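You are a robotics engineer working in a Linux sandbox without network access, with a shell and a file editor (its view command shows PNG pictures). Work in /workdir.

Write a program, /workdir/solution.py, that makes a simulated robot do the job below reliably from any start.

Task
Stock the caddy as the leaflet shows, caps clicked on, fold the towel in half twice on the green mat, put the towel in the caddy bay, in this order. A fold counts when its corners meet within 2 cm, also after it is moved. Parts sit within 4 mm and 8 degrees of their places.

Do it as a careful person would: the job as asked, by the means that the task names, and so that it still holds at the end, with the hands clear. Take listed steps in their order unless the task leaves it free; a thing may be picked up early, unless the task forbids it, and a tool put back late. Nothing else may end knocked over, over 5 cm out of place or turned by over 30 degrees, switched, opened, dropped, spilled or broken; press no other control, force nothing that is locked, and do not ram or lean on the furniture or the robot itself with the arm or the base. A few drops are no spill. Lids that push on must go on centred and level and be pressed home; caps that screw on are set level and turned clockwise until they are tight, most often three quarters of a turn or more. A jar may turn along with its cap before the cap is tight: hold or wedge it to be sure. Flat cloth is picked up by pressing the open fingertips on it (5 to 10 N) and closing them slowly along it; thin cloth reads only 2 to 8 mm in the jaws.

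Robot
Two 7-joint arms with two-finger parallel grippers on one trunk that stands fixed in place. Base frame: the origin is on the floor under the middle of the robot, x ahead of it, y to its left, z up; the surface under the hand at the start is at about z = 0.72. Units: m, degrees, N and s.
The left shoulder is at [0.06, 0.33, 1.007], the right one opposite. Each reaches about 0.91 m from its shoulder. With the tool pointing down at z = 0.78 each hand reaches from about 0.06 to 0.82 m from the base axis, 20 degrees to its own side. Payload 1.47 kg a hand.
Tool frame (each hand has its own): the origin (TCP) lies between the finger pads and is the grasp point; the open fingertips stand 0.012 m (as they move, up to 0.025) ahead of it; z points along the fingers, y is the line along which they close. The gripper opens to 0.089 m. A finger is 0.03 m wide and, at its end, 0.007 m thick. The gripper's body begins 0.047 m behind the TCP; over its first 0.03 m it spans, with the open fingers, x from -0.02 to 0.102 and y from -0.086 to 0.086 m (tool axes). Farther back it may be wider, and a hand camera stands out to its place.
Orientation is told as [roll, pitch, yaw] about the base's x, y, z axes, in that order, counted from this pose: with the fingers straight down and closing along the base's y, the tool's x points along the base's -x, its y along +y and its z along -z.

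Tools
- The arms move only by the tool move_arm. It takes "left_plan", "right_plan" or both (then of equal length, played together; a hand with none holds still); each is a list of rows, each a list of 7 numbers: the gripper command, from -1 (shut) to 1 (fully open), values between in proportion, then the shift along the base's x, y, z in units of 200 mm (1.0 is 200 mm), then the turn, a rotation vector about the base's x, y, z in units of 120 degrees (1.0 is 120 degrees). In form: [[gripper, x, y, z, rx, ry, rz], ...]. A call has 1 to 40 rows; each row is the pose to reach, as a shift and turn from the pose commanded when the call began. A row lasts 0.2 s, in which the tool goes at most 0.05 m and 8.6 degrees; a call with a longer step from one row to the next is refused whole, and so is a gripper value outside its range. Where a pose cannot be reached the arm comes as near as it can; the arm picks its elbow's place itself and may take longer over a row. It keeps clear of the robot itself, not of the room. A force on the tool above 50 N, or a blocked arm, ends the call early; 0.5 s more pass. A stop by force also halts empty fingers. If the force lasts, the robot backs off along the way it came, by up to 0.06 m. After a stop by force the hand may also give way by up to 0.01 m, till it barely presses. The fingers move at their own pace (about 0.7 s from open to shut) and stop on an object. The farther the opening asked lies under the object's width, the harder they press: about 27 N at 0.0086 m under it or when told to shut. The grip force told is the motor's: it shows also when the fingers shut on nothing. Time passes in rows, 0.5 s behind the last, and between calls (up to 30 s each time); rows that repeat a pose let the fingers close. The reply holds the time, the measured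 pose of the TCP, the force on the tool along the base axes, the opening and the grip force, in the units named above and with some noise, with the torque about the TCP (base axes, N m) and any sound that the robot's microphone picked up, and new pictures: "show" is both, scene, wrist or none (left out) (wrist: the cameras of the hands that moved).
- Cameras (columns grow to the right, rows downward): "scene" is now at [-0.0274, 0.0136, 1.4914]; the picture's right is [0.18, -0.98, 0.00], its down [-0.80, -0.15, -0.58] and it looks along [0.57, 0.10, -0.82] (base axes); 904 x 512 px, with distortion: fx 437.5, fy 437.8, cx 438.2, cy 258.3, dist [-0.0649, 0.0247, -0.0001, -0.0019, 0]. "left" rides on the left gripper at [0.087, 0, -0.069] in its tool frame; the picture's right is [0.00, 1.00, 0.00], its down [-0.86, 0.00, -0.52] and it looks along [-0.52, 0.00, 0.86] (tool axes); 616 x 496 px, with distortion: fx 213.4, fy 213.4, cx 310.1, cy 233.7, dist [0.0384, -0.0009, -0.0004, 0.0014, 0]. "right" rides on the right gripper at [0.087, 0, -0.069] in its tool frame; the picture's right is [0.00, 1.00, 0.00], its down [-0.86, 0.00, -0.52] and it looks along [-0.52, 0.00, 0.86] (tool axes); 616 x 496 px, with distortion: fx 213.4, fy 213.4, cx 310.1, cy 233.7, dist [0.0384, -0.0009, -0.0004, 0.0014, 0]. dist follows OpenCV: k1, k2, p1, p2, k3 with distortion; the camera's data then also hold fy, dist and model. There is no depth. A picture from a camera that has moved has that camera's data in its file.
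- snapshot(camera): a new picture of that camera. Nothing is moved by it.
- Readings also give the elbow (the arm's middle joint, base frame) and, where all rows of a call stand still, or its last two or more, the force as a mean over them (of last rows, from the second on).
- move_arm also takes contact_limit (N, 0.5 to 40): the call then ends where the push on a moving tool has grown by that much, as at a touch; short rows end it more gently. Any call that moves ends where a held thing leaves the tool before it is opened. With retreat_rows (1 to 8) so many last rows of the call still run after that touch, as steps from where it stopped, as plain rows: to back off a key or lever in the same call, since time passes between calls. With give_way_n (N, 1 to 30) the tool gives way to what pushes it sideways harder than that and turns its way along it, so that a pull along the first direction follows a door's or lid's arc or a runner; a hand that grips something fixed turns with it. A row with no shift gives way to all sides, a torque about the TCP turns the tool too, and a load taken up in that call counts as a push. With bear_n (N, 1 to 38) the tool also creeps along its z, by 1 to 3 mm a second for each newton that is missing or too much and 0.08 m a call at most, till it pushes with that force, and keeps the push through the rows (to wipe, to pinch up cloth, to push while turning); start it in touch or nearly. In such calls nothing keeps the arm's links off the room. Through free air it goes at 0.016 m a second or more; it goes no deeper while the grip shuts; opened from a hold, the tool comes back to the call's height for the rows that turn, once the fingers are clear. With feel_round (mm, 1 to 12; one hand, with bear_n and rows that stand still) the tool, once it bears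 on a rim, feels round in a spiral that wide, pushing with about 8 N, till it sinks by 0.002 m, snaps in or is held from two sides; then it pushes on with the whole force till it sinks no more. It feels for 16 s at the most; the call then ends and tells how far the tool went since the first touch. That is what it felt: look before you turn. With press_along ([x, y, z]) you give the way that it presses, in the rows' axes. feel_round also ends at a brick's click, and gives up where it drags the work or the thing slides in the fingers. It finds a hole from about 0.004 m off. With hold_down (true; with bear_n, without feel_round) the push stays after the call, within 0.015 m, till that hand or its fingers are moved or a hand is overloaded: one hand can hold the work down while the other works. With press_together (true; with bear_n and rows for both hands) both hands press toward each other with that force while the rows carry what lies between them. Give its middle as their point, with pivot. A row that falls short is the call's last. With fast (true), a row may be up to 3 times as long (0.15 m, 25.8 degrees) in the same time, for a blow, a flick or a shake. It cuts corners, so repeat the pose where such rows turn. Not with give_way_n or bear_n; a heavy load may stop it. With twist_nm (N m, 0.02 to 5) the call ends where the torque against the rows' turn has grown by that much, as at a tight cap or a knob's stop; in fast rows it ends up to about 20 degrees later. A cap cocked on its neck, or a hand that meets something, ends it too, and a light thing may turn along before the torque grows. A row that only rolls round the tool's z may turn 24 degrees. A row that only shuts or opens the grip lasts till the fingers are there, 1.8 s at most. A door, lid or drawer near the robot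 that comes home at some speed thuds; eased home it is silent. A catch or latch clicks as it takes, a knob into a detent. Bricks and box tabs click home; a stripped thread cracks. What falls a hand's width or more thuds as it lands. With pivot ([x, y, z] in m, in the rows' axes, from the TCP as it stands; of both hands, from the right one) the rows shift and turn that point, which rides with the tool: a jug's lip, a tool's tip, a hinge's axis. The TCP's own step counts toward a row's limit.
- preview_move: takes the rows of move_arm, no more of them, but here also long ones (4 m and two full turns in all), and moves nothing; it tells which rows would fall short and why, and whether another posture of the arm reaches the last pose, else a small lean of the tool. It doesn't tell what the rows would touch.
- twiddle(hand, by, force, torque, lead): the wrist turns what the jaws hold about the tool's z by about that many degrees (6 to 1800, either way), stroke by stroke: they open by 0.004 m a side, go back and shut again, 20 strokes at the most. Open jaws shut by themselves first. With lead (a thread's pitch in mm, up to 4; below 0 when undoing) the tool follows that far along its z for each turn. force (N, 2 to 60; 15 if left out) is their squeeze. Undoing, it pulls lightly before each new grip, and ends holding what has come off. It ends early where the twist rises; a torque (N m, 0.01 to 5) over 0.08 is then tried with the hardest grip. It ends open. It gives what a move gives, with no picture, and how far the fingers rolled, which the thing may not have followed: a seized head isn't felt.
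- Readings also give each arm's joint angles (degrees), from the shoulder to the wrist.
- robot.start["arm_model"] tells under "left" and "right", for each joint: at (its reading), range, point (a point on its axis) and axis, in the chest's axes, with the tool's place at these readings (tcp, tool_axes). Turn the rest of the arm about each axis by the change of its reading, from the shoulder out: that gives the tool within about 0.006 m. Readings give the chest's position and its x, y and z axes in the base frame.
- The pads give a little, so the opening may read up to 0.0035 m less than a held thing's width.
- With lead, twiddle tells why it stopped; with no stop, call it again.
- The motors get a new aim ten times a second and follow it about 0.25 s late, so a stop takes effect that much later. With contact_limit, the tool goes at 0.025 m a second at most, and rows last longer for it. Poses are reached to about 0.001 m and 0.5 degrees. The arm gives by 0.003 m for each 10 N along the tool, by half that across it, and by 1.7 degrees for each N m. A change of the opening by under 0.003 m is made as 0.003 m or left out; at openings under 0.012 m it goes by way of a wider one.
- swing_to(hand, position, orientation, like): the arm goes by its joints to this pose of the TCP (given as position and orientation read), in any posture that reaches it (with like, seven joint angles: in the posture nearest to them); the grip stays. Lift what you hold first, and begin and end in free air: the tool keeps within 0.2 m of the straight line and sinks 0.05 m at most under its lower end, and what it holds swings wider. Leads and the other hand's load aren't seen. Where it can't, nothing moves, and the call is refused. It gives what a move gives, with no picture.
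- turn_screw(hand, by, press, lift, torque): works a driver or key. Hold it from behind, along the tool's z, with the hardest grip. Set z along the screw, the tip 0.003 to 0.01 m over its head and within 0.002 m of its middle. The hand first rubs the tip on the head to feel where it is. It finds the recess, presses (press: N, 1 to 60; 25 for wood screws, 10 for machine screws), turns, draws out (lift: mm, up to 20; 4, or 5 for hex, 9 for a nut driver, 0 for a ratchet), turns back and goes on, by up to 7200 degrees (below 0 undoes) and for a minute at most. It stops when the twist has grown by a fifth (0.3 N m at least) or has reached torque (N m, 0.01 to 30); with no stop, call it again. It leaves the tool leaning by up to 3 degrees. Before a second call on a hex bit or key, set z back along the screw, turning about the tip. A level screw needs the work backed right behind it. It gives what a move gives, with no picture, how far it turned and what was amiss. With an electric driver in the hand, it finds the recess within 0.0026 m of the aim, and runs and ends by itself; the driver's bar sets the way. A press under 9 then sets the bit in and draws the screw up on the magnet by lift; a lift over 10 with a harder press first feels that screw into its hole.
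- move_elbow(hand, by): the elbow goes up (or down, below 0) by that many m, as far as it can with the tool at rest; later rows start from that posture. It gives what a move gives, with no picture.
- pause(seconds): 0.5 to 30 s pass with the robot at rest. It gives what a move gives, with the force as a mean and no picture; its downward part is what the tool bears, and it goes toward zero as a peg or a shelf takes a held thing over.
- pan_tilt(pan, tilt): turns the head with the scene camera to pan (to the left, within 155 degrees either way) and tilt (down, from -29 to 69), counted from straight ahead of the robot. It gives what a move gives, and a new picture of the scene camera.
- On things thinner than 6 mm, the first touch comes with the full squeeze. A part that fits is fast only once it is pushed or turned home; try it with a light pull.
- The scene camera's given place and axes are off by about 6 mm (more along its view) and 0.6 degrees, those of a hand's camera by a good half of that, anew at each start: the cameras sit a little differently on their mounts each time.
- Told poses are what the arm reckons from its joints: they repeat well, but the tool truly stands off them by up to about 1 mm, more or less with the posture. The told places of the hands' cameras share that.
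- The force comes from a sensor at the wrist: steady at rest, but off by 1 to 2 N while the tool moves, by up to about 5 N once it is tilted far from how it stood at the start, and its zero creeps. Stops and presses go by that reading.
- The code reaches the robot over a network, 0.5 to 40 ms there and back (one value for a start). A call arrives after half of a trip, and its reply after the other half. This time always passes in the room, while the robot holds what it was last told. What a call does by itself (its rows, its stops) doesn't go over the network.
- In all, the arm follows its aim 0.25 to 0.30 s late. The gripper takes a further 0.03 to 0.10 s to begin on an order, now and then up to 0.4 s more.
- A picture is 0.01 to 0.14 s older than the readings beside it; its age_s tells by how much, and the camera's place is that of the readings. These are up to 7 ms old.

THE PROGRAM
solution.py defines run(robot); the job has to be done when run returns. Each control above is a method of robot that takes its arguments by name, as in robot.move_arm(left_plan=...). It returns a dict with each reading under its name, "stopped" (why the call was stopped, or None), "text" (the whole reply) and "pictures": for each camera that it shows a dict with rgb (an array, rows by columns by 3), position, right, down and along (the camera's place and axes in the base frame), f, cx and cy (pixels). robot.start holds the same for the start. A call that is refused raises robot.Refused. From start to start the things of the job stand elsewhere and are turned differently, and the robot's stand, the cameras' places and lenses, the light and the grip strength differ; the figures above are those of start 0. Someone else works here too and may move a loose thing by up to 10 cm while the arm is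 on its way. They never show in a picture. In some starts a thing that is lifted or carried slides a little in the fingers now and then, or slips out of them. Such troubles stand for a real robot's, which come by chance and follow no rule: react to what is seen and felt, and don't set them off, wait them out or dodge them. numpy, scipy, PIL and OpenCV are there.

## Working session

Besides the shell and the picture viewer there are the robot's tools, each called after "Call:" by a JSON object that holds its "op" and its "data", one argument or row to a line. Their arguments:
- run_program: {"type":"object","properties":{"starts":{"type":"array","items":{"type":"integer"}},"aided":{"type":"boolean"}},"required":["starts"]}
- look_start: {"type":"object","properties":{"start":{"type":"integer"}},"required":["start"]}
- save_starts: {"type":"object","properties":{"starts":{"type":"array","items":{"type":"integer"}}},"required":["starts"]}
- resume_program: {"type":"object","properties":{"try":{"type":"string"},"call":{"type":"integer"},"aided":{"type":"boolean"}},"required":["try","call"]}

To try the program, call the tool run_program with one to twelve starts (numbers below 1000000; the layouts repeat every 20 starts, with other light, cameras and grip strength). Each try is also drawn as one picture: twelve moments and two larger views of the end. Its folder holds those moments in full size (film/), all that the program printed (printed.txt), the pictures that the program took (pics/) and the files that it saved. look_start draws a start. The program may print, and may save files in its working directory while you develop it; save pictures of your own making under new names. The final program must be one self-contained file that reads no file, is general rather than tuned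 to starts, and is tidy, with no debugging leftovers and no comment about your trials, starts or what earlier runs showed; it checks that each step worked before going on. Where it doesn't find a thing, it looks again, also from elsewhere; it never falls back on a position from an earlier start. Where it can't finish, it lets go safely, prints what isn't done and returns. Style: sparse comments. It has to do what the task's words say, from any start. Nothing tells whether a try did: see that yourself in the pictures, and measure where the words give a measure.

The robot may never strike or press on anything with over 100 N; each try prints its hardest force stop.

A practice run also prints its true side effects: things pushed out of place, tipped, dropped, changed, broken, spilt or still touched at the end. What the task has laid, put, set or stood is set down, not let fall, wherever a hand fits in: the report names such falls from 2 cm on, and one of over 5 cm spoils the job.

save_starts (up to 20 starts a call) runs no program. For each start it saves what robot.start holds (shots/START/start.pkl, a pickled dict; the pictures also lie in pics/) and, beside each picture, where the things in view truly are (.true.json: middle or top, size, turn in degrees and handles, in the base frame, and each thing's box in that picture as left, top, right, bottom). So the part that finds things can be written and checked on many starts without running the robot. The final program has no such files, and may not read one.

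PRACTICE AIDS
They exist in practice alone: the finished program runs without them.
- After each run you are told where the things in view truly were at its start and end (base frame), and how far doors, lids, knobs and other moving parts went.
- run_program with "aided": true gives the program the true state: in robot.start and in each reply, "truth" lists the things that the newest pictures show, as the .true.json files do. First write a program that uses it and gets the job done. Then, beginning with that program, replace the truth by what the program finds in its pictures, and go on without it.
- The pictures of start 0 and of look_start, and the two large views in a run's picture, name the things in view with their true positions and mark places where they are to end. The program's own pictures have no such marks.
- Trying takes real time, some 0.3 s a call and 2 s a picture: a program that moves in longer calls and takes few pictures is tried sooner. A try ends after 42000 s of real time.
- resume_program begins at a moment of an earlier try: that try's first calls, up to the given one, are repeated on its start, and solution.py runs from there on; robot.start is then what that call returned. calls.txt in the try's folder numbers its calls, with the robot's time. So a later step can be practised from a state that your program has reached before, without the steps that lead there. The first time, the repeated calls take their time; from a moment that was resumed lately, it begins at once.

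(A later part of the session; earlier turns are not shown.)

```bash
cd /workdir && for s in 286 287 288 290 291 297; do echo "== $s"; grep -E "STOCKED|STEP|EVEN|hem |SQUARE|gathered|hang|released|BAY|MISSED|DONE|END|FAILED|!!|DIST" runs/050_start$s/log.txt | sed -E 's/true \[\[.*\]\] open/open/' | cut -c1-170; done
```

```text
== 286
   !! 66.5 ['stopped in row 6 (right hand): the held thing left the tool; the commanded pose is now the measured one'] [[-4, -15, 33, 145, 3, 19, 13]]
MISSED the can slipped out
   !! 186.4 ['stopped in row 5 (right hand): the held thing left the tool; the commanded pose is now the measured one'] [[-19, 35, 32, 98, -30, 23, 13]]
MISSED the can slipped out
   !! 238.9 ['stopped in row 5 (right hand): the held thing left the tool; the commanded pose is now the measured one'] [[-1, 33, 10, 98, -2, 20, -8]]
MISSED the can slipped out
   !! 321.3 ['stopped in row 5 (right hand): the held thing left the tool; the commanded pose is now the measured one'] [[9, 32, 1, 110, -44, 6, -111]]
MISSED the can slipped out
   !! 406.9 ['stopped in row 6 (right hand): the held thing left the tool; the commanded pose is now the measured one'] [[-3, 34, 11, 97, -4, 21, -7]]
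MISSED the can slipped out
   !! 524.7 ['stopped in row 5 (right hand): the held thing left the tool; the commanded pose is now the measured one'] [[-17, 35, 29, 98, -26, 22, 10]]
MISSED the can slipped out
MISSED the green cap is not where it was
STOCKED 808.0
STEP 838.4 folds 0
   open 0.29 top 0.779 DIST [73, 103, 147, 149, 215, 223]
FAILED time
END 852.9
   open 0.26 top 0.779 DIST [77, 102, 145, 152, 204, 211]
== 287
MISSED the fingers touched something on the way to the pot
   !! 203.3 ['stopped in row 12 (right hand): the held thing left the tool; the commanded pose is now the measured one'] [[-15, 25, 37, 107, -14, 68, 13]]
MISSED the green cap slipped out
MISSED the green cap did not go in
MISSED the green cap did not go in
STOCKED 550.2
STEP 576.7 folds 0
   open 0.29 top 0.775 DIST [60, 96, 132, 154, 227, 229]
   !! 613.9 ['stopped in row 3 (left hand): the held thing left the tool; the commanded pose is now the measured one'] [[43, 26, -16, 127, -41, 27, 111]]
STEP 716.3 folds 0
   open 0.94 top 0.737 DIST [259, 298, 351, 351, 445, 450]
STEP 754.7 folds 1
   open 0.52 top 0.735 DIST [9, 16, 282, 291, 295, 303]
   EVEN 762.8 seen [12, -3] -9 true [[9, -12], [-4, -8]] z [1, 2, 5, 1]
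   EVEN 773.5 seen [5, 5] -3 true [[2, -6], [2, -3]] z [1, 3, 1, 1]
   hem 799.7 [6, 6, 257, 258, 263, 264] z [1, 1, 25, 20] [0.0067, 0.0061] {}
STEP 827.2 folds 2
   open 0.27 top 0.74 DIST [6, 11, 12, 12, 17, 20]
   SQUARE 832.1 plies [[6, 2], [4, 0], [-7, -2]] z [1, 1, 12, 16] max 20 seen top [-9, -3] corner [6, -3] lowest [6, 0]
   SQUARE 841.7 plies [[6, 2], [11, 3], [4, 3]] z [1, 1, 13, 18] max 18 seen top [2, 4] corner [10, 0] lowest [6, 0]
   gathered 864.1 [6, 13, 22, 26, 28, 29] z [3, 4, 25, 31] [0.012, 0.0072] {'length': 0.187}
MISSED 873.0 a hand did not get there
STEP 881.5 folds 2
   open 0.25 top 0.749 DIST [8, 9, 13, 16, 19, 20]
   SQUARE 887.1 plies [[9, -2], [15, -6], [9, -9]] z [1, 1, 12, 15] max 20 seen top [7, -11] corner [15, -11] lowest [26, -9]
   SQUARE 897.1 plies [[10, -3], [19, -7], [16, -6]] z [1, 1, 9, 16] max 23 seen top [15, -9] corner [18, -9] lowest [26, -8]
   SQUARE 906.9 plies [[11, -5], [21, -7], [18, -6]] z [1, 1, 9, 16] max 24 seen top [18, -9] corner [21, -9] lowest [26, -8]
   gathered 923.1 [5, 12, 21, 22, 22, 25] z [19, 10, 28, 33] [0.0077, 0.0096] {'length': 0.173}
   hang 930.1 [7, 12, 21, 23, 24, 29] z [150, 140, 159, 164] [0.0067, 0.0077] {'drop': 0.126}
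   released 937.7 [2, 11, 22, 23, 29, 30] z [13, 4, 4, 6] [0.0448, 0.0445] {}
STEP 953.8 folds 2
   open 0.23 top 0.754 DIST [6, 11, 24, 24, 34, 35]
   BAY 960.4 plies [[11, -3], [34, -7], [33, -6]] z [5, 4, 7, 13] max 35 seen top [30, -7] corner [34, -7] lowest 
DONE
END 966.2
   open 0.23 top 0.754 DIST [6, 11, 24, 24, 34, 35]
== 288
STOCKED 287.0
STEP 316.3 folds 0
   open 0.31 top 0.779 DIST [16, 137, 148, 181, 248, 250]
STEP 452.8 folds 0
   open 0.93 top 0.743 DIST [263, 271, 345, 349, 432, 443]
STEP 491.0 folds 1
   open 0.5 top 0.746 DIST [4, 6, 288, 291, 293, 297]
   EVEN 497.5 seen [-3, -3] -2 true [[-2, -3], [-2, -6]] z [2, 2, 1, 1]
   EVEN 507.2 seen [6, 7] -1 true [[3, -2], [4, -3]] z [2, 3, 1, 1]
   hem 534.5 [3, 5, 261, 262, 263, 264] z [1, 2, 26, 21] [0.0059, 0.0019] {}
STEP 561.0 folds 2
   open 0.28 top 0.74 DIST [4, 5, 20, 23, 24, 27]
   SQUARE 565.8 plies [[3, 3], [24, -1], [21, 1]] z [1, 2, 14, 10] max 27 seen top [23, -3] corner [31, -3] lowest [2, -4]
   SQUARE 575.3 plies [[1, 2], [7, -5], [-9, -4]] z [1, 2, 18, 8] max 19 seen top [-16, -7] corner [14, -7] lowest [1, -3]
   SQUARE 584.8 plies [[1, 3], [19, 0], [5, -3]] z [1, 2, 15, 11] max 23 seen top [1, -3] corner [26, -3] lowest [1, -3]
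STEP 763.1 folds 0
   open 0.95 top 0.736 DIST [273, 287, 337, 344, 437, 444]
STEP 806.5 folds 1
   open 0.49 top 0.744 DIST [17, 28, 279, 284, 287, 291]
   EVEN 814.2 seen [-3, -3] 13 true [[-28, -5], [7, -7]] z [14, 14, 14, 1]
   EVEN 824.7 seen [-11, -11] -33 true [[-9, -29], [7, -44]] z [6, 14, 12, 5]
   EVEN 836.2 seen [18, -11] -16 true [[-7, -31], [13, -28]] z [5, 15, 7, 4]
   EVEN 846.3 seen [2, 13] 0 true [[-19, -22], [19, -16]] z [6, 15, 7, 6]
   EVEN 856.0 seen [2, 7] -20 true [[-19, -22], [15, -17]] z [7, 15, 6, 4]
FAILED time
END 884.2
   open 0.47 top 0.767 DIST [25, 36, 260, 265, 281, 287]
== 290
MISSED the blue cap is not where it was
STOCKED 318.1
STEP 345.1 folds 0
   open 0.28 top 0.782 DIST [37, 107, 137, 164, 205, 210]
   !! 356.4 ['stopped in row 2 (left hand): the held thing left the tool; the commanded pose is now the measured one'] [[-29, 26, 35, 140, 60, -16, -65]]
   !! 389.5 ['stopped in row 3 (left hand): the held thing left the tool; the commanded pose is now the measured one'] [[70, 34, -45, 138, 27, 4, 35]]
STEP 503.2 folds 0
   open 0.96 top 0.741 DIST [288, 298, 337, 347, 447, 454]
STEP 552.6 folds 1
   open 0.5 top 0.746 DIST [7, 8, 291, 297, 298, 305]
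   EVEN 560.3 seen [-3, 2] 3 true [[-3, 6], [1, 8]] z [3, 1, 1, 1]
   EVEN 570.6 seen [9, 3] 1 true [[1, 5], [1, 5]] z [3, 3, 1, 3]
   !! swing failed right [ 0.3   -0.55   1.055] [  0.   0. 180.]
   !! 592.4 ['stopped in row 3 (right hand): the held thing left the tool; the commanded pose is now the measured one'] [[9, 55, 2, 70, -6, 59, 42], [67, 59, -38, 94, -49
   hem 594.0 [5, 5, 259, 260, 264, 264] z [1, 3, 27, 23] [0.0038, 0.0035] {}
STEP 621.0 folds 2
   open 0.27 top 0.744 DIST [4, 11, 12, 12, 15, 17]
   SQUARE 625.8 plies [[-3, 2], [11, 1], [-1, -2]] z [1, 3, 12, 13] max 17 seen top [1, 0] corner [11, 0] lowest [3, -1]
   gathered 641.0 [5, 24, 24, 40, 42, 46] z [4, 7, 23, 45] [0.0077, 0.0077] {'length': 0.179}
   hang 648.3 [47, 132, 180, 194, 202, 213] z [4, 54, 158, 171] [0.0059, 0.0056] {'drop': 0.198}
MISSED 797.3 no corner of the towel came free
STEP 806.4 folds 0
   open 0.28 top 0.765 DIST [15, 40, 218, 226, 242, 248]
FAILED time
END 823.0
   open 0.25 top 0.785 DIST [23, 41, 213, 221, 238, 245]
== 291
STOCKED 298.3
STEP 325.6 folds 0
   open 0.27 top 0.778 DIST [34, 114, 122, 143, 186, 211]
STEP 469.3 folds 0
   open 0.95 top 0.74 DIST [270, 294, 346, 351, 445, 452]
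STEP 514.7 folds 1
   open 0.49 top 0.744 DIST [7, 15, 289, 293, 294, 298]
   EVEN 522.6 seen [-3, -3] 1 true [[-6, 4], [-14, 6]] z [1, 18, 1, 18]
   EVEN 534.2 seen [4, 11] 0 true [[0, 2], [-15, 5]] z [3, 21, 1, 18]
   EVEN 544.1 seen [4, 2] 1 true [[1, 2], [-4, 0]] z [3, 3, 1, 1]
   hem 571.5 [3, 5, 261, 262, 263, 264] z [1, 3, 28, 23] [0.0031, 0.0028] {}
STEP 596.4 folds 2
   open 0.27 top 0.747 DIST [3, 9, 14, 15, 15, 17]
   SQUARE 601.4 plies [[-2, 0], [15, 3], [9, 1]] z [1, 3, 5, 12] max 17 seen top [8, 1] corner [17, -1] lowest [-1, -2]
   SQUARE 611.3 plies [[-2, 0], [9, 1], [-6, -8]] z [1, 3, 11, 7] max 17 seen top [-7, -10] corner [13, -10] lowest [-1, -2]
   SQUARE 620.9 plies [[-2, 0], [9, 1], [-4, -5]] z [1, 3, 10, 11] max 14 seen top [-8, -6] corner [12, -6] lowest [-1, -2]
   gathered 637.0 [5, 16, 19, 25, 26, 28] z [7, 6, 23, 23] [0.004, 0.0043] {'length': 0.175}
   hang 644.0 [6, 13, 18, 21, 28, 33] z [148, 144, 159, 155] [0.0031, 0.0037] {'drop': 0.11}
   released 651.5 [7, 14, 16, 20, 20, 26] z [4, 5, 9, 13] [0.0453, 0.045] {}
STEP 665.7 folds 2
   open 0.25 top 0.763 DIST [3, 15, 16, 16, 22, 23]
   BAY 672.2 plies [[-15, -2], [1, -2], [-14, -18]] z [4, 5, 6, 4] max 23 seen top [-14, -17] corner [1, -17] lowest 
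DONE
END 679.5
   open 0.25 top 0.763 DIST [3, 15, 16, 16, 22, 23]
== 297
STOCKED 279.2
STEP 309.1 folds 0
   open 0.3 top 0.776 DIST [27, 121, 138, 173, 212, 235]
STEP 450.0 folds 0
   open 0.89 top 0.744 DIST [247, 272, 338, 345, 413, 444]
   !! 517.7 ['stopped in row 3 (right hand): the held thing left the tool; the commanded pose is now the measured one'] [[46, 24, -12, 142, -29, -11, 28]]
STEP 583.8 folds 0
   open 0.92 top 0.746 DIST [263, 293, 310, 339, 405, 447]
STEP 625.0 folds 1
   open 0.53 top 0.739 DIST [28, 39, 268, 294, 294, 320]
   EVEN 632.7 seen [32, -3] -25 true [[26, -25], [7, -26]] z [1, 15, 17, 6]
   EVEN 643.5 seen [8, 12] -9 true [[7, -2], [13, -10]] z [7, 16, 10, 6]
   EVEN 654.8 seen [4, 7] 6 true [[2, 2], [8, -1]] z [8, 15, 8, 6]
MISSED 668.6 the towel was moved
   !! swing failed left [0.3   0.55  1.055] [  0.   0. 180.]
   !! swing failed left [0.3   0.55  1.055] [  0.   0. 180.]
STEP 678.4 folds 1
   open 0.51 top 0.737 DIST [3, 12, 292, 294, 295, 296]
   EVEN 685.5 seen [4, 7] 2 true [[2, 2], [8, -1]] z [8, 15, 8, 6]
   !! 704.9 ['stopped in row 2 (right hand): the held thing left the tool; the commanded pose is now the measured one'] [[28, 52, 3, 75, -7, 57, 56], [-93, -55, 123, 143,
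   hem 706.3 [3, 12, 262, 264, 264, 266] z [7, 7, 39, 32] [0.0048, 0.004] {}
STEP 730.0 folds 2
   open 0.28 top 0.744 DIST [2, 12, 21, 21, 23, 24]
   SQUARE 735.1 plies [[0, 1], [21, 3], [20, 2]] z [1, 3, 2, 14] max 24 seen top [14, 1] corner [22, -2] lowest [0, -2]
   SQUARE 744.5 plies [[0, 1], [18, 3], [1, -10]] z [1, 3, 6, 5] max 21 seen top [-2, -10] corner [19, -10] lowest [0, -2]
   SQUARE 754.0 plies [[0, 1], [19, 3], [1, -7]] z [1, 3, 6, 6] max 21 seen top [-2, -7] corner [19, -7] lowest [0, -2]
   !! 869.9 ['stopped in row 2 (left hand): the held thing left the tool; the commanded pose is now the measured one'] [[90, 79, -73, 78, 51, 82, 107]]
STEP 967.5 folds 0
   open 0.83 top 0.759 DIST [244, 254, 329, 330, 408, 417]
FAILED time
END 991.7
   open 0.81 top 0.76 DIST [216, 257, 319, 328, 396, 404]
```

```bash
cd /workdir && cat src/10_motion.py && grep -n -A3 -B6 "62[5-8]\.[0-9]" runs/050_start285/calls.txt | cut -c1-200 | tail -20; grep -n "87[0-3]\.[0-9]" runs/050_start287/calls.txt | cut -c1-200
```

```text
# ---------------------------------------------------------------- cameras and arms

class View:
    """A picture with its camera; fix is the mounting error (shift, rotation vector), gap the hand's opening."""

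    def __init__(self, picture, fix=np.zeros(6), gap=None):
        self.picture, self.fix, self.gap = picture, fix, gap
        self.rgb = picture['rgb']
        axes = np.array([picture['right'], picture['down'], picture['along']], float)
        self.pos = np.array(picture['position'], float) + fix[:3] @ axes
        self.axes = Rot.from_rotvec(fix[3:]).as_matrix() @ axes
        self.f = np.array([picture['f'], picture.get('fy', picture['f'])], float)
        self.centre = np.array([picture['cx'], picture['cy']], float)
        self.dist = np.array(picture.get('dist', np.zeros(5)), float)

    def with_fix(self, fix):
        return View(self.picture, fix, self.gap)

    def project(self, points):
        q = (np.asarray(points, float) - self.pos) @ self.axes.T
        depth = np.maximum(q[..., 2], 1e-6)
        x, y = np.clip(q[..., 0] / depth, -2.2, 2.2), np.clip(q[..., 1] / depth, -2.2, 2.2)
        k1, k2, p1, p2, k3 = self.dist
        r2 = x * x + y * y
        gain = 1 + r2 * (k1 + r2 * (k2 + r2 * k3))
        return np.stack([x * gain + 2 * p1 * x * y + p2 * (r2 + 2 * x * x),
                         y * gain + 2 * p2 * x * y + p1 * (r2 + 2 * y * y)], -1) * self.f + self.centre

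    def rays(self, pixels):
        pixels = np.asarray(pixels, float)
        lens = np.array([[self.f[0], 0, self.centre[0]], [0, self.f[1], self.centre[1]], [0, 0, 1]])
        flat = cv2.undistortPointsIter(pixels.reshape(-1, 1, 2), lens, self.dist, None, None, (3, 20, 1e-9))
        rays = np.c_[flat.reshape(-1, 2), np.ones(len(flat))] @ self.axes
        return (rays / np.linalg.norm(rays, axis=1)[:, None]).reshape(pixels.shape[:-1] + (3,))

    def on_level(self, pixels, z):
        rays = self.rays(pixels)
        return self.pos + rays * ((z - self.pos[2]) / rays[..., 2])[..., None]

    def sample(self, image, points, outside=0):
        uv = self.project(points).astype(np.float32)
        grid = uv.reshape(-1, uv.shape[-2], 2)
        values = cv2.remap(image, grid, None, cv2.INTER_LINEAR, borderValue=(outside,) * 4)
        return values.reshape(uv.shape[:-1] + image.shape[2:])


class Chain:
    """Kinematics of one arm."""

    def __init__(self, model, chest):
        self.at = np.radians(model['at'])
        self.low, self.high = np.radians(model['range']).T
        self.points = np.array(model['point']) + chest
        self.axes = np.array([unit(a) for a in model['axis']])
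        self.skews = np.array([np.cross(np.eye(3), a) for a in self.axes])
        self.tcp = np.array(model['tcp']) + chest
        self.tool = Rot.from_matrix(np.array(model['tool_axes']).T).as_matrix()
        self.shoulder = self.points[0]
        self.side = np.sign(self.shoulder[1])

    def forward(self, joints):
        rot, shift, points, axes = np.eye(3), np.zeros(3), [], []
        for axis, skew, point, angle in zip(self.axes, self.skews, self.points, joints - self.at):
            points.append(rot @ point + shift)
            axes.append(rot @ axis)
            step = np.eye(3) + math.sin(angle) * skew + (1 - math.cos(angle)) * skew @ skew
            shift = shift + rot @ (point - step @ point)
            rot = rot @ step
        return rot @ self.tcp + shift, rot @ self.tool, np.array(points), np.array(axes)

    def wrist(self, pos, rot):
        return pos + rot.apply([0, 0, 0.245])

    def twist(self, pos, rot):
        """Rough angle of the last joint with the elbow up."""
        return wrap(180 + self.side * (split(rot)[1] - heading(self.wrist(pos, rot) - self.shoulder)))

    def posture(self, pos, rot, elbow=0.0, bent=30.0):
        """Joint angles for a pose with joint 3 held at elbow degrees, or None."""
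        first = -self.side * heading(self.wrist(pos, rot) - self.shoulder)
        joints = np.radians([first - 0.8 * elbow, 30, elbow, 85, 0, 60, self.twist(pos, rot)])
        aim, free = rot.as_matrix() @ TOOL_AT_REST, [0, 1, 3, 4, 5, 6]
        for _ in range(30):
            tcp, tool, points, axes = self.forward(joints)
            error = np.r_[pos - tcp, 0.3 * cv2.Rodrigues(aim @ tool.T)[0].ravel()]
            if np.linalg.norm(error) < 3e-4:
                joints = np.degrees(joints)
                joints[6] = wrap(joints[6])
                inside = np.all((joints > np.degrees(self.low) + 6) & (joints < np.degrees(self.high) - 6))
                return joints if inside and joints[3] > bent else None
            jacobian = np.c_[np.cross(axes, tcp - points), 0.3 * axes].T[:, free]
            step = jacobian.T @ np.linalg.solve(jacobian @ jacobian.T + 1e-4 * np.eye(6), error)
            joints[free] += step * min(1, 0.5 / np.abs(step).max())
        return None


class Arms:
    """Absolute moves on top of the robot's relative rows."""

    def __init__(self, robot):
        self.robot = robot
        self.reply = robot.start
        chest = np.array(self.reply['chest position'])
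        self.chain = {h: Chain(robot.start['arm_model'][h], chest) for h in HANDS}
        self.gap = {h: FULL for h in HANDS}
        self.aim = {h: self.pose(h) for h in HANDS}
        self.fix = {name: np.zeros(6) for name in (*HANDS, 'scene')}
        self.short = False
        self.snaps = 0

    def pose(self, hand):
        return (np.array(self.reply[hand + '_position'], float),
                Rot.from_euler('xyz', self.reply[hand + '_orientation'], degrees=True))

    def force(self, hand):
        return np.array(self.reply[hand + '_force'], float)

    def opening(self, hand):
        return self.reply[hand + '_opening']

    def look(self, camera):
        picture = self.robot.snapshot(camera=camera)['pictures'][camera]
        return View(picture, self.fix[camera], self.opening(camera) if camera in HANDS else None)

    def line(self, hand, pos=None, rot=None, gap=None, step=0.045, count=None, start=None):
        """Rows (position, rotation, gap) along a straight line, turning the way the wrist can."""
        pos0, rot0 = start[:2] if start else self.aim[hand]
        pos = pos0 if pos is None else np.array(pos, float)
        rot = rot0 if rot is None else rot
        gap = (start[2] if start else self.gap[hand]) if gap is None else gap
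        (tilt0, yaw0), (tilt, yaw) = split(rot0), split(rot)
        chain = self.chain[hand]
        wanted = chain.side * (chain.twist(pos, rot) - chain.twist(pos0, rot0))
        turn = wrap(yaw - yaw0)
        if abs(turn) > 5:
            turn = wanted + wrap(turn - wanted)
        angle = math.hypot(turn, math.degrees(np.linalg.norm(tilt - tilt0)))
        count = max(count or 1, math.ceil(np.linalg.norm(pos - pos0) / step), math.ceil(angle / 7.5))
        return [(pos0 + (pos - pos0) * t, Rot.from_rotvec(tilt0 + (tilt - tilt0) * t) * attitude(yaw0 + turn * t), gap)
                for t in np.arange(1, count + 1) / count]

    def play(self, ways, **options):
        """Run the rows of one or both hands; True if all of them ran."""
        count = max(len(way) for way in ways.values())
        ways = {h: list(way) + [way[-1]] * (count - len(way)) for h, way in ways.items()}
        first = 0
        while first < count:
            plans = {h: [[min(1.0, 2 * gap / FULL - 1), *((pos - self.aim[h][0]) / 0.2),
                          *(np.degrees((rot * self.aim[h][1].inv()).as_rotvec()) / 120)]
                         for pos, rot, gap in way[first:first + 40]] for h, way in ways.items()}
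            size = min(next((i for i, row in enumerate(plan) if np.linalg.norm(row[4:]) > 1.4), len(plan))
                       for plan in plans.values())
            self.reply = self.robot.move_arm(
                **{h + '_plan': np.array(plan[:size]).tolist() for h, plan in plans.items()}, **options)
            first += size
            self.short = 'out of reach' in self.reply['text']
            self.snaps += 'snap' in self.reply['text'] or 'click' in self.reply['text']
            astray = self.short or bool(self.reply['stopped'])
            for h, way in ways.items():
                pos, rot, self.gap[h] = way[first - 1]
                drifted = np.linalg.norm(self.force(h)) < 2 and np.linalg.norm(self.pose(h)[0] - pos) > 0.002
                self.aim[h] = self.pose(h) if astray or drifted or 'bear_n' in options else (pos, rot)
            if astray:
                return False
        return True

    def move(self, hand, pos=None, rot=None, gap=None, step=0.045, count=None, **options):
        return self.play({hand: self.line(hand, pos, rot, gap, step, count)}, **options)

    def swing(self, hand, pos, rot):
        """Go by the joints to a pose in free air, in a known posture."""
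        postures = (self.chain[hand].posture(pos, rot, elbow) for elbow in (0, -20, 20))
        joints = next((joints for joints in postures if joints is not None), None)
        if joints is None:
            return False
        try:
            self.reply = self.robot.swing_to(hand=hand, position=[float(v) for v in pos], like=joints.tolist(),
                                             orientation=rot.as_euler('xyz', degrees=True).tolist())
        except self.robot.Refused:
            return False
        arrived = np.linalg.norm(self.pose(hand)[0] - pos) < 0.004 and not self.reply['stopped']
        self.aim[hand] = (np.array(pos, float), rot) if arrived else self.pose(hand)
        return arrived

343-343 611.8 s snapshot
344-344 611.8 s snapshot
345-345 613.5 s move_arm
346-346 619.6 s move_arm
347-347 619.6 s snapshot
348-348 623.4 s move_arm
349:349 626.4 s move_arm
350:350 628.2 s move_arm
351-351 629.9 s move_arm
352-352 632.7 s swing_to
353-353 636.4 s swing_to
476:476 872.0 s move_arm
477:477 873.0 s move_arm
```

```bash
cd /workdir && cat src/70_stock.py
```

```text
# ---------------------------------------------------------------- stocking the caddy

ORDER = ('pot', 'can', 'lid', 'red cap', 'green bottle', 'blue bottle', 'green cap', 'blue cap', 'remover', 'brush', 'swab tube')
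# Each cap with the part that it goes on, and the height of its rim on that part when home.
CAPS = {'lid': ('pot', 0.0705), 'red cap': ('can', 0.14), 'green cap': ('green bottle', 0.0825), 'blue cap': ('blue bottle', 0.0825)}
PICK_PLAY, PLACE_PLAY, CLEAR = 0.005, 0.003, 0.014
HAND = 'right'


class Stocker:
    def __init__(self, arms, hands):
        self.arms, self.hands, self.chain = arms, hands, arms.chain[HAND]
        self.caddy, self.bodies, self.placed, self.snaps = None, {}, set(), 0
        self.blocked, self.misfits, self.doubted = set(), [], {}

    def others(self, name):
        return [body for other, body in self.bodies.items() if other != name]

    def look(self, camera=HAND):
        return paint(self.arms.look(camera), level_grid(self.caddy.xy - [0.05, 0], (0.25, 0.22), 0.005, TABLE))

    def within_reach(self, pos, rot):
        joints = self.chain.posture(pos, rot)
        return joints is not None and abs(joints[6]) < 150 and joints[3] < 163

    def go(self, way):
        return self.arms.play({HAND: way + way[-1:]})

    def rise(self, z):
        pos, rot = self.arms.aim[HAND]
        return self.arms.line(HAND, *self.hands.eased(HAND, at(pos, max(z, pos[2])), rot))

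    def visit(self, xy, z, nose):
        way = self.rise(z)
        self.go(way + self.arms.line(HAND, *self.hands.pose(HAND, at(xy, z), nose, 0), FULL, start=way[-1]))
        return self.look()

    def spots(self, centre, half, cell=0.005):
        spots = level_grid(centre, half, cell, 0).reshape(-1, 3)[:, :2]
        spots = spots[spots[:, 0] < self.caddy.xy[0] + 0.2]
        return lifted(spots, self.caddy.ground(spots))

    def survey(self):
        """Find the caddy, and learn from its holes how the hand's camera is mounted."""
        arms = self.arms
        for _ in range(3):
            self.hands.park(HAND)
            self.caddy, match = spot_caddy(arms.look('scene'), (0.65, -0.15), (0.3, 0.45), range(0, 360, 4))
            plate = self.caddy.world(PLATE)
            if match < 0.6 or not self.hands.enter(HAND, at(plate - [0.1, 0], 0.98), -90):
                arms.robot.pan_tilt(pan=heading(plate), tilt=55)
                continue
            views = [self.visit(plate + shift, z, nose) for shift, z, nose in (
                ((-0.03, 0), 0.91, -90), ((-0.03, 0), 0.84, -90), ((-0.07, 0), 0.91, -45), ((-0.07, 0.0), 0.91, 20),
                ((-0.03, 0), 0.91, 90), ((-0.03, -0.02), 0.84, 90), ((-0.03, 0), 0.91, 90))]
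            caddy, match = spot_caddy(views[0], plate, 0.04, self.caddy.yaw + np.arange(-4, 5))
            caddy, fix, share = fit_caddy(views, caddy, list(HOLES), True)
            log('caddy', caddy.xy.round(4), round(caddy.yaw, 2), match, share, fix.round(4).tolist(), arms.reply['time_s'])
            if share > 0.25:
                self.caddy, arms.fix[HAND] = caddy, fix
                return
        raise Failed('the caddy was not found')

    def follow_caddy(self):
        """Look at the empty holes again, in case the caddy has shifted with all that stands in it."""
        plate, old = self.caddy.world(PLATE), self.caddy
        views = [self.visit(plate - [0.05, 0], 0.95, nose) for nose in (-90, 0, 90)]
        empty = [name for name in HOLES if name not in self.placed]
        caddy, _, share = fit_caddy(views, old, empty) if empty else (old, None, 0)
        log('caddy again', (1000 * (caddy.world(PLATE) - plate)).round(1), round(caddy.yaw - old.yaw, 2), share)
        if share > 0.2 and np.linalg.norm(caddy.world(PLATE) - plate) > 0.0015:
            self.caddy = caddy
            for name in self.placed:
                self.bodies[name] = Body(name, at(caddy.world(old.local(self.bodies[name].foot[:2])), self.bodies[name].foot[2]))

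    def find_parts(self):
        """Find all that is still to be placed, standing in front of the caddy or fallen anywhere."""
        centre = self.caddy.xy
        views = [self.visit(centre + shift, 0.93, nose) for shift, nose in (
            ((-0.22, -0.17), 45), ((-0.27, -0.02), 0), ((-0.22, 0.13), -45))]
        before, self.bodies = self.bodies, {name: self.bodies[name] for name in self.placed}
        spots, doubtful = self.spots(centre - [0.15, 0], (0.3, 0.35)), []
        for name in SHAPES:
            if name not in self.placed:
                body, fit = find_part(views, name, spots[spots[:, 2] == TABLE], self.others(name))
                if fit < 1:
                    other, better = self.best_pose(views, name, spots)
                    if fit < 0.7 or better > fit + 0.15 * (np.linalg.norm(other.middle - body.middle) > 0.05):
                        body, fit = other, better
                    log(' found', name, body and off(body), body and body.axis.round(1), round(fit, 2))
                if fit > 0.7:
                    self.bodies[name] = body = body.like(before.get(name, body))
                    doubtful += [body] if fit < 0.85 or not body.upright else []
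        for body in doubtful:
            if not self.inspect(body):
                del self.bodies[body.name]

    def best_pose(self, views, name, spots):
        holes = [at(self.caddy.hole(hole), CADDY_FLOOR) for hole in HOLES if HOLES[hole][2] > SHAPES[name].radius]
        body, fit = max(find_part(views, name, np.vstack([spots, *holes]), self.others(name)),
                        find_part(views, name, spots, self.others(name), lying=True), key=lambda found: found[1])
        if body and abs(body.axis[2]) < 0.15:
            axis, middle = unit(at(body.axis, 0)), at(body.middle, self.caddy.ground(body.middle[:2]) + body.shape.radius)
            if abs(middle[2] - body.middle[2]) < 0.005:
                body = Body(name, middle - axis * body.shape.height / 2, axis)
        return body, fit

    def search(self, name):
        """Look all over the table for a part, from the head and from the hand, and then closely at the likeliest places."""
        centre = self.caddy.xy
        spots = self.spots(centre + [-0.12, 0.15], (0.32, 0.55), 0.007)
        views = [self.visit(centre + shift, 0.98, nose) for shift, nose in (((-0.08, -0.1), 0), ((-0.2, 0.2), 0))]
        self.hands.park(HAND)
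        guesses = [self.best_pose([view], name, spots) for view in (*views, self.look('scene'))]
        self.hands.enter(HAND, at(centre - [0.2, 0], 1.0), 0)
        for guess, fit in sorted(guesses, key=lambda found: -found[1]):
            log(' guess', name, guess and off(guess), round(fit, 2))
            if fit > 0.45 and self.inspect(guess):
                return
        raise Failed(f'the {name} was not found')

    def inspect(self, guess):
        """Look at a part from two sides; True if it is there."""
        name, xy = guess.name, guess.middle[:2]
        outward = heading(xy - self.chain.shoulder[:2])
        views = [self.visit(xy - 0.03 * toward(outward), 0.93, outward + turn) for turn in (-80, 0, 80)]
        body, fit = self.best_pose(views, name, self.spots(xy, 0.06, 0.004))
        log(' inspected', name, body and off(body), body and body.axis.round(2), round(fit, 2))
        there = fit > (0.8 if body and body.middle[1] > self.caddy.xy[1] + 0.21 else 0.68)
        if there:
            self.bodies[name] = body.like(guess)
        return there

    def seat(self, name):
        if name in CAPS:
            return Body(name, self.bodies[CAPS[name][0]].point(CAPS[name][1]))
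        return Body(name, at(self.caddy.hole(name), CADDY_FLOOR))

    def clear_of_all(self, pose):
        return min((apart(pose, other) for other in self.others(pose.name)), default=1)

    def stopovers(self, body):
        """Poses on a part's way to standing upright, on the most open spots in front of the caddy or in its bay."""
        name, shape = body.name, body.shape
        areas = [self.spots(self.caddy.xy + [-0.225, y], 0.025, 0.025) for y in (-0.14, -0.02, 0.1, 0.22)]
        standing = [max((Body(name, spot) for spot in area), key=self.clear_of_all) for area in areas]
        standing = sorted([*standing, Body(name, at(self.caddy.world(BAY), CADDY_FLOOR))], key=self.clear_of_all, reverse=True)
        standing = [pose for pose in standing if self.clear_of_all(pose) > 0.015]
        yield from standing
        for angle, stand in itertools.product((180, -135, 135, -90, 90, 0), standing):
            axis = at(toward(angle), 0)
            pose = Body(name, stand.foot - axis * shape.height / 2 + shape.radius * UP, axis)
            if self.clear_of_all(pose) > 0.015 and self.plan(body, pose) and self.plan(pose, stand):
                yield pose
        if body.axis[2] < -0.9:
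            yield from (Body(name, stand.point(shape.height), -UP) for stand in standing)

    def route(self, name):
        """The next move on a part's way to its seat, as (part, goal, plan) or None; it may be to clear a neighbour away."""
        body = self.bodies[name]
        near = [other for other in self.others(name) if other.name not in self.placed and apart(body, other) < 0.05]
        moves = itertools.chain([(body, self.seat(name))] * body.upright,
                                ((part, goal) for part in [body, *near] for goal in self.stopovers(part)))
        for part, goal in moves:
            plan = np.linalg.norm(goal.foot - part.foot) + np.linalg.norm(goal.axis - part.axis) > 0.02 and self.plan(part, goal)
            if plan:
                return part, goal, plan
        return None

    def ceiling(self, name, start, end):
        """The height at which the hand clears what stands about its way."""
        run = end[:2] - start[:2]
        tops = [CADDY_TOP + 0.02]
        for body in self.others(name):
            share = np.clip((body.middle[:2] - start[:2]) @ run / max(run @ run, 1e-9), 0, 1)
            if np.linalg.norm(start[:2] + share * run - body.middle[:2]) < 0.14:
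                tops.append(body.top)
        return max(tops) + 0.02

    def skyline(self, name, xy):
        """The height of the highest thing at or close to each of some places."""
        heights = np.where((np.abs(self.caddy.local(xy)) < CADDY_HALF + CLEAR).all(-1), CADDY_TOP, TABLE)
        for body in self.others(name):
            heights = np.maximum(heights, body.top * (body_distance(lifted(xy, body.middle[2]), body) < CLEAR))
        return heights

    def carry_way(self, grip, start, end):
        """Rows that take a held part from one pose of the hand to another, no higher than it has to go."""
        line = self.arms.line
        way = [(*start, grip.width - 0.009)]
        across = way + line(HAND, *end, step=0.02, start=way[0])
        own = np.vstack([*hand_points(grip.width), grip.points()])
        points = np.array([at(pos, 0) + own @ tool_axes(rot).T for pos, rot, _ in across])
        needs = ndimage.maximum_filter1d((self.skyline(grip.name, points[..., :2]) + CLEAR - points[..., 2]).max(1), 3)
        needs[[0, -1]] = np.maximum(needs[[0, -1]], [start[0][2], end[0][2]])
        heights = np.minimum(np.maximum.accumulate(needs), np.maximum.accumulate(needs[::-1])[::-1])
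        for (pos, rot, _), z in zip(across, heights):
            way += line(HAND, at(pos, z), rot, step=0.03, start=way[-1])
        return way[1:] + line(HAND, *end, step=0.03, start=way[-1])

    def plan(self, body, goal):
        """The grip and the two spins that leave the hand most room at a part and at its goal, or None."""
        name, others = body.name, self.others(body.name)
        if body.upright and goal.upright:
            kinds = [(pitch, 0.012) for pitch in (0, 15, 30, 45, 55, -15, -30)]
        else:
            kinds = [(pitch, depth) for pitch in (45, 58, -30, -38, 90, 70, -70, -90, -125, -135, 145)
                     for depth in (0.01, 0.003, -0.003) if depth > 0 or abs(toward(pitch)[0]) > 0.5]
        spins, lasts, options = spins_on(body), spins_on(goal), []
        for pitch, depth in kinds:
            for rank, low in enumerate(GRIPS[name]):
                grip = Grip(name, pitch, low, depth)
                pick, place = (np.minimum(grip.rooms(pose, play, others, self.caddy), 0.011)
                               for pose, play in ((body, PICK_PLAY), (goal, PLACE_PLAY)))
                merit = (np.minimum.outer(pick, place) + 0.2 * np.add.outer(pick, place) - 5e-5 * abs(pitch) + 0.3 * depth
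                         - 0.0015 * rank - 8e-6 * (np.abs(np.subtract.outer(spins, lasts)) + np.abs(lasts + 170)))
                options += [(merit[i, j], grip, spins[i], lasts[j]) for i in np.flatnonzero(pick > 0.002)
                            for j in np.flatnonzero(place > 0.002) if (name, spins[i] % 180 // 30) not in self.blocked]
        feasible = functools.cache(lambda grip, pose, spin: all(self.within_reach(*grip.pose(pose, spin, rise)) for rise in (0, 0.07)))
        ranked = (option[1:] for option in sorted(options, key=lambda option: -option[0]))
        ranked = (option for option in ranked if feasible(option[0], goal, option[2]) and feasible(option[0], body, option[1]))
        for grip, spin, last in itertools.islice(ranked, 150):
            if all(self.within_reach(*row[:2]) for row in self.carry_way(grip, grip.pose(body, spin), grip.pose(goal, last))[::2]):
                return grip, spin, last
        return None

    def reach_for(self, pos, rot, gap):
        """Bring the empty hand over everything to a pose."""
        arms = self.arms
        high = self.ceiling(None, arms.aim[HAND][0], pos) + 0.03
        way = self.rise(high)
        if np.abs(np.array(arms.reply[HAND + '_joint angles'])[[0, 2]]).max() > 100:
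            self.go(way + arms.line(HAND, *self.hands.pose(HAND, at(self.caddy.xy - [0.16, 0], 1.0), 0, 0), start=way[-1]))
            self.hands.enter(HAND, at(self.caddy.xy - [0.18, 0], 1.0), 0)
            way = arms.line(HAND)
        way += arms.line(HAND, *self.hands.eased(HAND, at(pos, max(high, pos[2])), rot), gap, start=way[-1])
        self.go(way + arms.line(HAND, pos, rot, start=way[-1]))
        if np.linalg.norm(arms.pose(HAND)[0] - pos) > 0.004:
            raise Missed('the hand did not get there')

    def confirm(self, body, reach):
        """The part as the hand's camera sees it now, within reach of where it was."""
        view, others = self.look(), self.others(body.name)
        if not body.upright:
            seen, quality = edge_fit([view], body, others, level_grid((0, 0), reach / 2, 0.0005, 0).reshape(-1, 3))
        else:
            seen, quality = settle([view], body, others, reach)
        like = likeness([view], seen, others)[0]
        log('  seen', off(seen), round(quality, 2), round(like, 2), self.arms.reply['time_s'])
        found_again = np.linalg.norm(self.doubted.get(body.name, 0) - body.foot) < 0.005
        if not found_again and (quality < 0.22 or like < 0.2 and body.upright):
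            self.doubted[body.name] = body.foot
            raise Missed(f'the {body.name} is not where it was')
        return seen if quality >= 0.22 else body

    def pick(self, body, grip, spin):
        arms = self.arms
        pos, rot = grip.pose(body, spin)
        rise = body.top + 0.045 - pos[2]
        self.reach_for(pos + rise * UP, rot, grip.width + 2 * PICK_PLAY)
        for reach in (0.01, 0.005, 0.005):
            last, body = body, self.confirm(body, reach)
            if reach < 0.01 and np.linalg.norm(body.foot - last.foot) < 0.002:
                break
            arms.move(HAND, *grip.pose(body, spin, rise))
        self.bodies[body.name] = body
        pos, rot = grip.pose(body, spin)
        if not arms.move(HAND, pos, rot, step=0.02, contact_limit=3) and arms.pose(HAND)[0][2] > pos[2] + 0.003:
            self.misfits.append((body.name, spin % 180 // 30))
            self.blocked = {fit for fit in self.misfits[-4:] if self.misfits.count(fit) > 1}
            raise Missed(f'the fingers touched something on the way to the {body.name}')
        arms.move(HAND, gap=grip.width - 0.009)
        if abs(arms.opening(HAND) - grip.width) > 0.005:
            arms.move(HAND, gap=grip.width + 2 * PICK_PLAY)
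            raise Missed(f'the fingers did not get the {body.name}')

    def carry(self, grip, goal, spin, rise):
        arms = self.arms
        arrived = self.go(self.carry_way(grip, arms.aim[HAND], grip.pose(goal, spin, rise)))
        if arms.opening(HAND) < grip.width - 0.005:
            raise Missed(f'the {grip.name} slipped out')
        return arrived

    def lower(self, grip, goal, spin, limit):
        """Lower a held part until it rests; returns how far over its goal it stopped."""
        self.arms.move(HAND, *grip.pose(goal, spin, -0.008), step=0.004, contact_limit=limit)
        return self.shortfall(grip, goal)

    def shortfall(self, grip, goal):
        if self.arms.opening(HAND) < grip.width - 0.005:
            raise Missed(f'the {grip.name} slipped out')
        log('   foot over goal', (1000 * (grip.body(*self.arms.pose(HAND)).foot - goal.foot)).round(1))
        return grip.body(*self.arms.pose(HAND)).foot[2] - goal.foot[2]

    def let_go(self, grip, goal):
        arms = self.arms
        self.bodies[goal.name] = goal
        arms.move(HAND, gap=grip.width + 2 * PLACE_PLAY)
        self.go(arms.line(HAND, at(arms.aim[HAND][0], goal.top + 0.045), step=0.02))

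    def set_down(self, grip, goal, spin):
        self.carry(grip, goal, spin, 0.02)
        self.lower(grip, goal, spin, 4)
        self.let_go(grip, goal)

    def push(self, limit):
        """Push straight down, harder and harder, until something snaps or the force reaches the limit."""
        arms = self.arms
        start, snaps = arms.pose(HAND)[0], arms.snaps
        for _ in range(18):
            pos, force = arms.pose(HAND)[0], arms.force(HAND)[2]
            if arms.snaps > snaps or force > limit - 1 or start[2] - pos[2] > 0.02:
                break
            if not arms.move(HAND, arms.aim[HAND][0] + at(start - pos, -np.clip(0.0005 * (limit - force), 0.001, 0.005)), count=2):
                break
        log('    pushed', (1000 * (arms.pose(HAND)[0] - start)).round(1), arms.force(HAND), arms.snaps - snaps)

    def touch(self, point, yaws, bodies):
        """Set the shut fingertips on a point from above, in one of the given yaws; returns the pose."""
        points, now = np.vstack(hand_points(0)), split(self.arms.aim[HAND][1])[1]
        rots = [(attitude(yaw, pitch), pitch) for pitch in (0, 10, 20, 30, 45) for yaw in sorted(yaws, key=lambda yaw: abs(wrap(yaw - now)))]
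        poses = [(point - tool_axes(rot) @ [-0.015 * (pitch > 0), 0, finger_reach(0)], rot) for rot, pitch in rots]
        for least, (pos, rot) in itertools.product((0.01, 0.001), poses):
            if (room_for(pos + points @ tool_axes(rot).T, bodies, self.caddy) > least
                    and all(self.within_reach(pos + rise * UP, rot) for rise in (-0.03, 0.02))):
                self.reach_for(pos + 0.015 * UP, rot, 0)
                self.arms.move(HAND, pos - 0.01 * UP, step=0.004, contact_limit=3)
                return pos
        raise Failed('there is no room for the fingers')

    def press(self, cap):
        pos = self.touch(cap.point(cap.shape.height), SPINS, [body for body in self.others(cap.name) if body.name != CAPS[cap.name][0]])
        self.push(47)
        self.arms.move(HAND, pos + 0.02 * UP, step=0.02)

    def roll_clear(self, body):
        """Roll a lying part a little toward its more open side."""
        if abs(body.axis[2]) > 0.5:
            raise Failed(f'there is no room to take the {body.name}')
        others, side = self.others(body.name), unit(np.cross(body.axis, UP))
        way = max(side, -side, key=lambda way: room_for(body.middle + 0.035 * way[None], others, self.caddy))
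        pos = self.touch(at(body.middle + 0.004 * way, body.middle[2] + body.shape.radius), [heading(way), heading(-way)], others)
        self.go(self.arms.line(HAND, self.arms.aim[HAND][0] + 0.02 * way, step=0.004))
        self.arms.move(HAND, pos + 0.02 * (way + UP), step=0.01)

    def insert(self, grip, seat, spin):
        """Put a held part into its hole or a held cap on its part; False if it is still in the hand."""
        arms, name = self.arms, seat.name
        self.carry(grip, seat, spin, (self.bodies[CAPS[name][0]].top if name in CAPS else CADDY_TOP) - seat.foot[2] + 0.012)
        play = 0.009 if name in CAPS else 0.018
        if self.lower(grip, seat, spin, 8) > play and name in self.misfits:
            arms.play({HAND: [(*arms.aim[HAND], arms.gap[HAND])] * 3}, bear_n=10, feel_round=4, press_along=[0, 0, -1])
            brief(arms, HAND, '   felt')
        if self.shortfall(grip, seat) > play:
            return False
        self.let_go(grip, seat)
        return True

    def advance(self, name):
        """Take a part to its seat, or to a pose from which that will be possible; True once it is seated."""
        move = self.route(name)
        if not move:
            log('ROLL', name)
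            self.roll_clear(self.bodies[name])
            return self.review(self.bodies[name])
        body, goal, (grip, spin, last) = move
        log('plan', body.name, 'pitch', round(grip.pitch), 'foot', grip.foot.round(3), spin, last, goal.foot.round(3), goal.axis.round(1))
        self.pick(body, grip, spin)
        if not np.allclose(goal.foot, self.seat(name).foot):
            self.set_down(grip, goal, last)
            return self.review(goal)
        self.snaps = self.arms.snaps
        if not self.insert(grip, goal, last):
            self.set_down(grip, self.bodies[name], spin)
            self.misfits.append(name)
            if name in CAPS and self.misfits.count(name) % 2 == 0:
                self.bodies[name] = self.bodies[name].upended()
            raise Missed(f'the {name} did not go in')
        return True

    def review(self, body):
        if not self.inspect(body):
            raise Missed(f'the {body.name} did not stay where it was put')
        return False

    def click_on(self, name):
        for _ in range(4):
            try:
                if self.arms.snaps == self.snaps:
                    self.press(self.bodies[name])
            except Missed as reason:
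                print(f'Trying again: {reason}.')
        if self.arms.snaps == self.snaps:
            raise Failed(f'the {name} did not click on')

    def place(self, name):
        for _ in range(16):
            try:
                if name not in self.bodies:
                    self.search(name)
                if self.advance(name):
                    self.placed.add(name)
                    return self.click_on(name) if name in CAPS else None
            except Missed as reason:
                print(f'Looking again: {reason}.')
                log('MISSED', reason)
                self.go(self.rise(0.96))
                if name in self.misfits:
                    self.follow_caddy()
                self.find_parts()
        raise Failed(f'the {name} could not be put in its place')

    def missing(self):
        """The parts that are not seen in their seats."""
        plate = self.caddy.world(PLATE)
        views = [self.visit(plate - [0.03, 0], 0.96, nose) for nose in (-90, 0, 90)]
        likes = {name: max(likeness([view], self.bodies[name], self.others(name))[0] for view in views) for name in ORDER}
        log('SEATS', {name: round(float(like), 2) for name, like in likes.items()})
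        # The pot is all but hidden under its lid, and the brush shows little more than its bristles.
        return [name for name in ORDER if name != 'pot' and likes[name] < (0.1 if name == 'brush' else 0.3)]

    def stock(self):
        self.survey()
        for _ in range(3):
            self.find_parts()
            for name in ORDER:
                if name not in self.placed:
                    self.place(name)
            missing = self.missing()
            if not missing:
                return
            self.placed -= set(missing)
        raise Failed(f'the {missing[0]} did not stay in its place')
```

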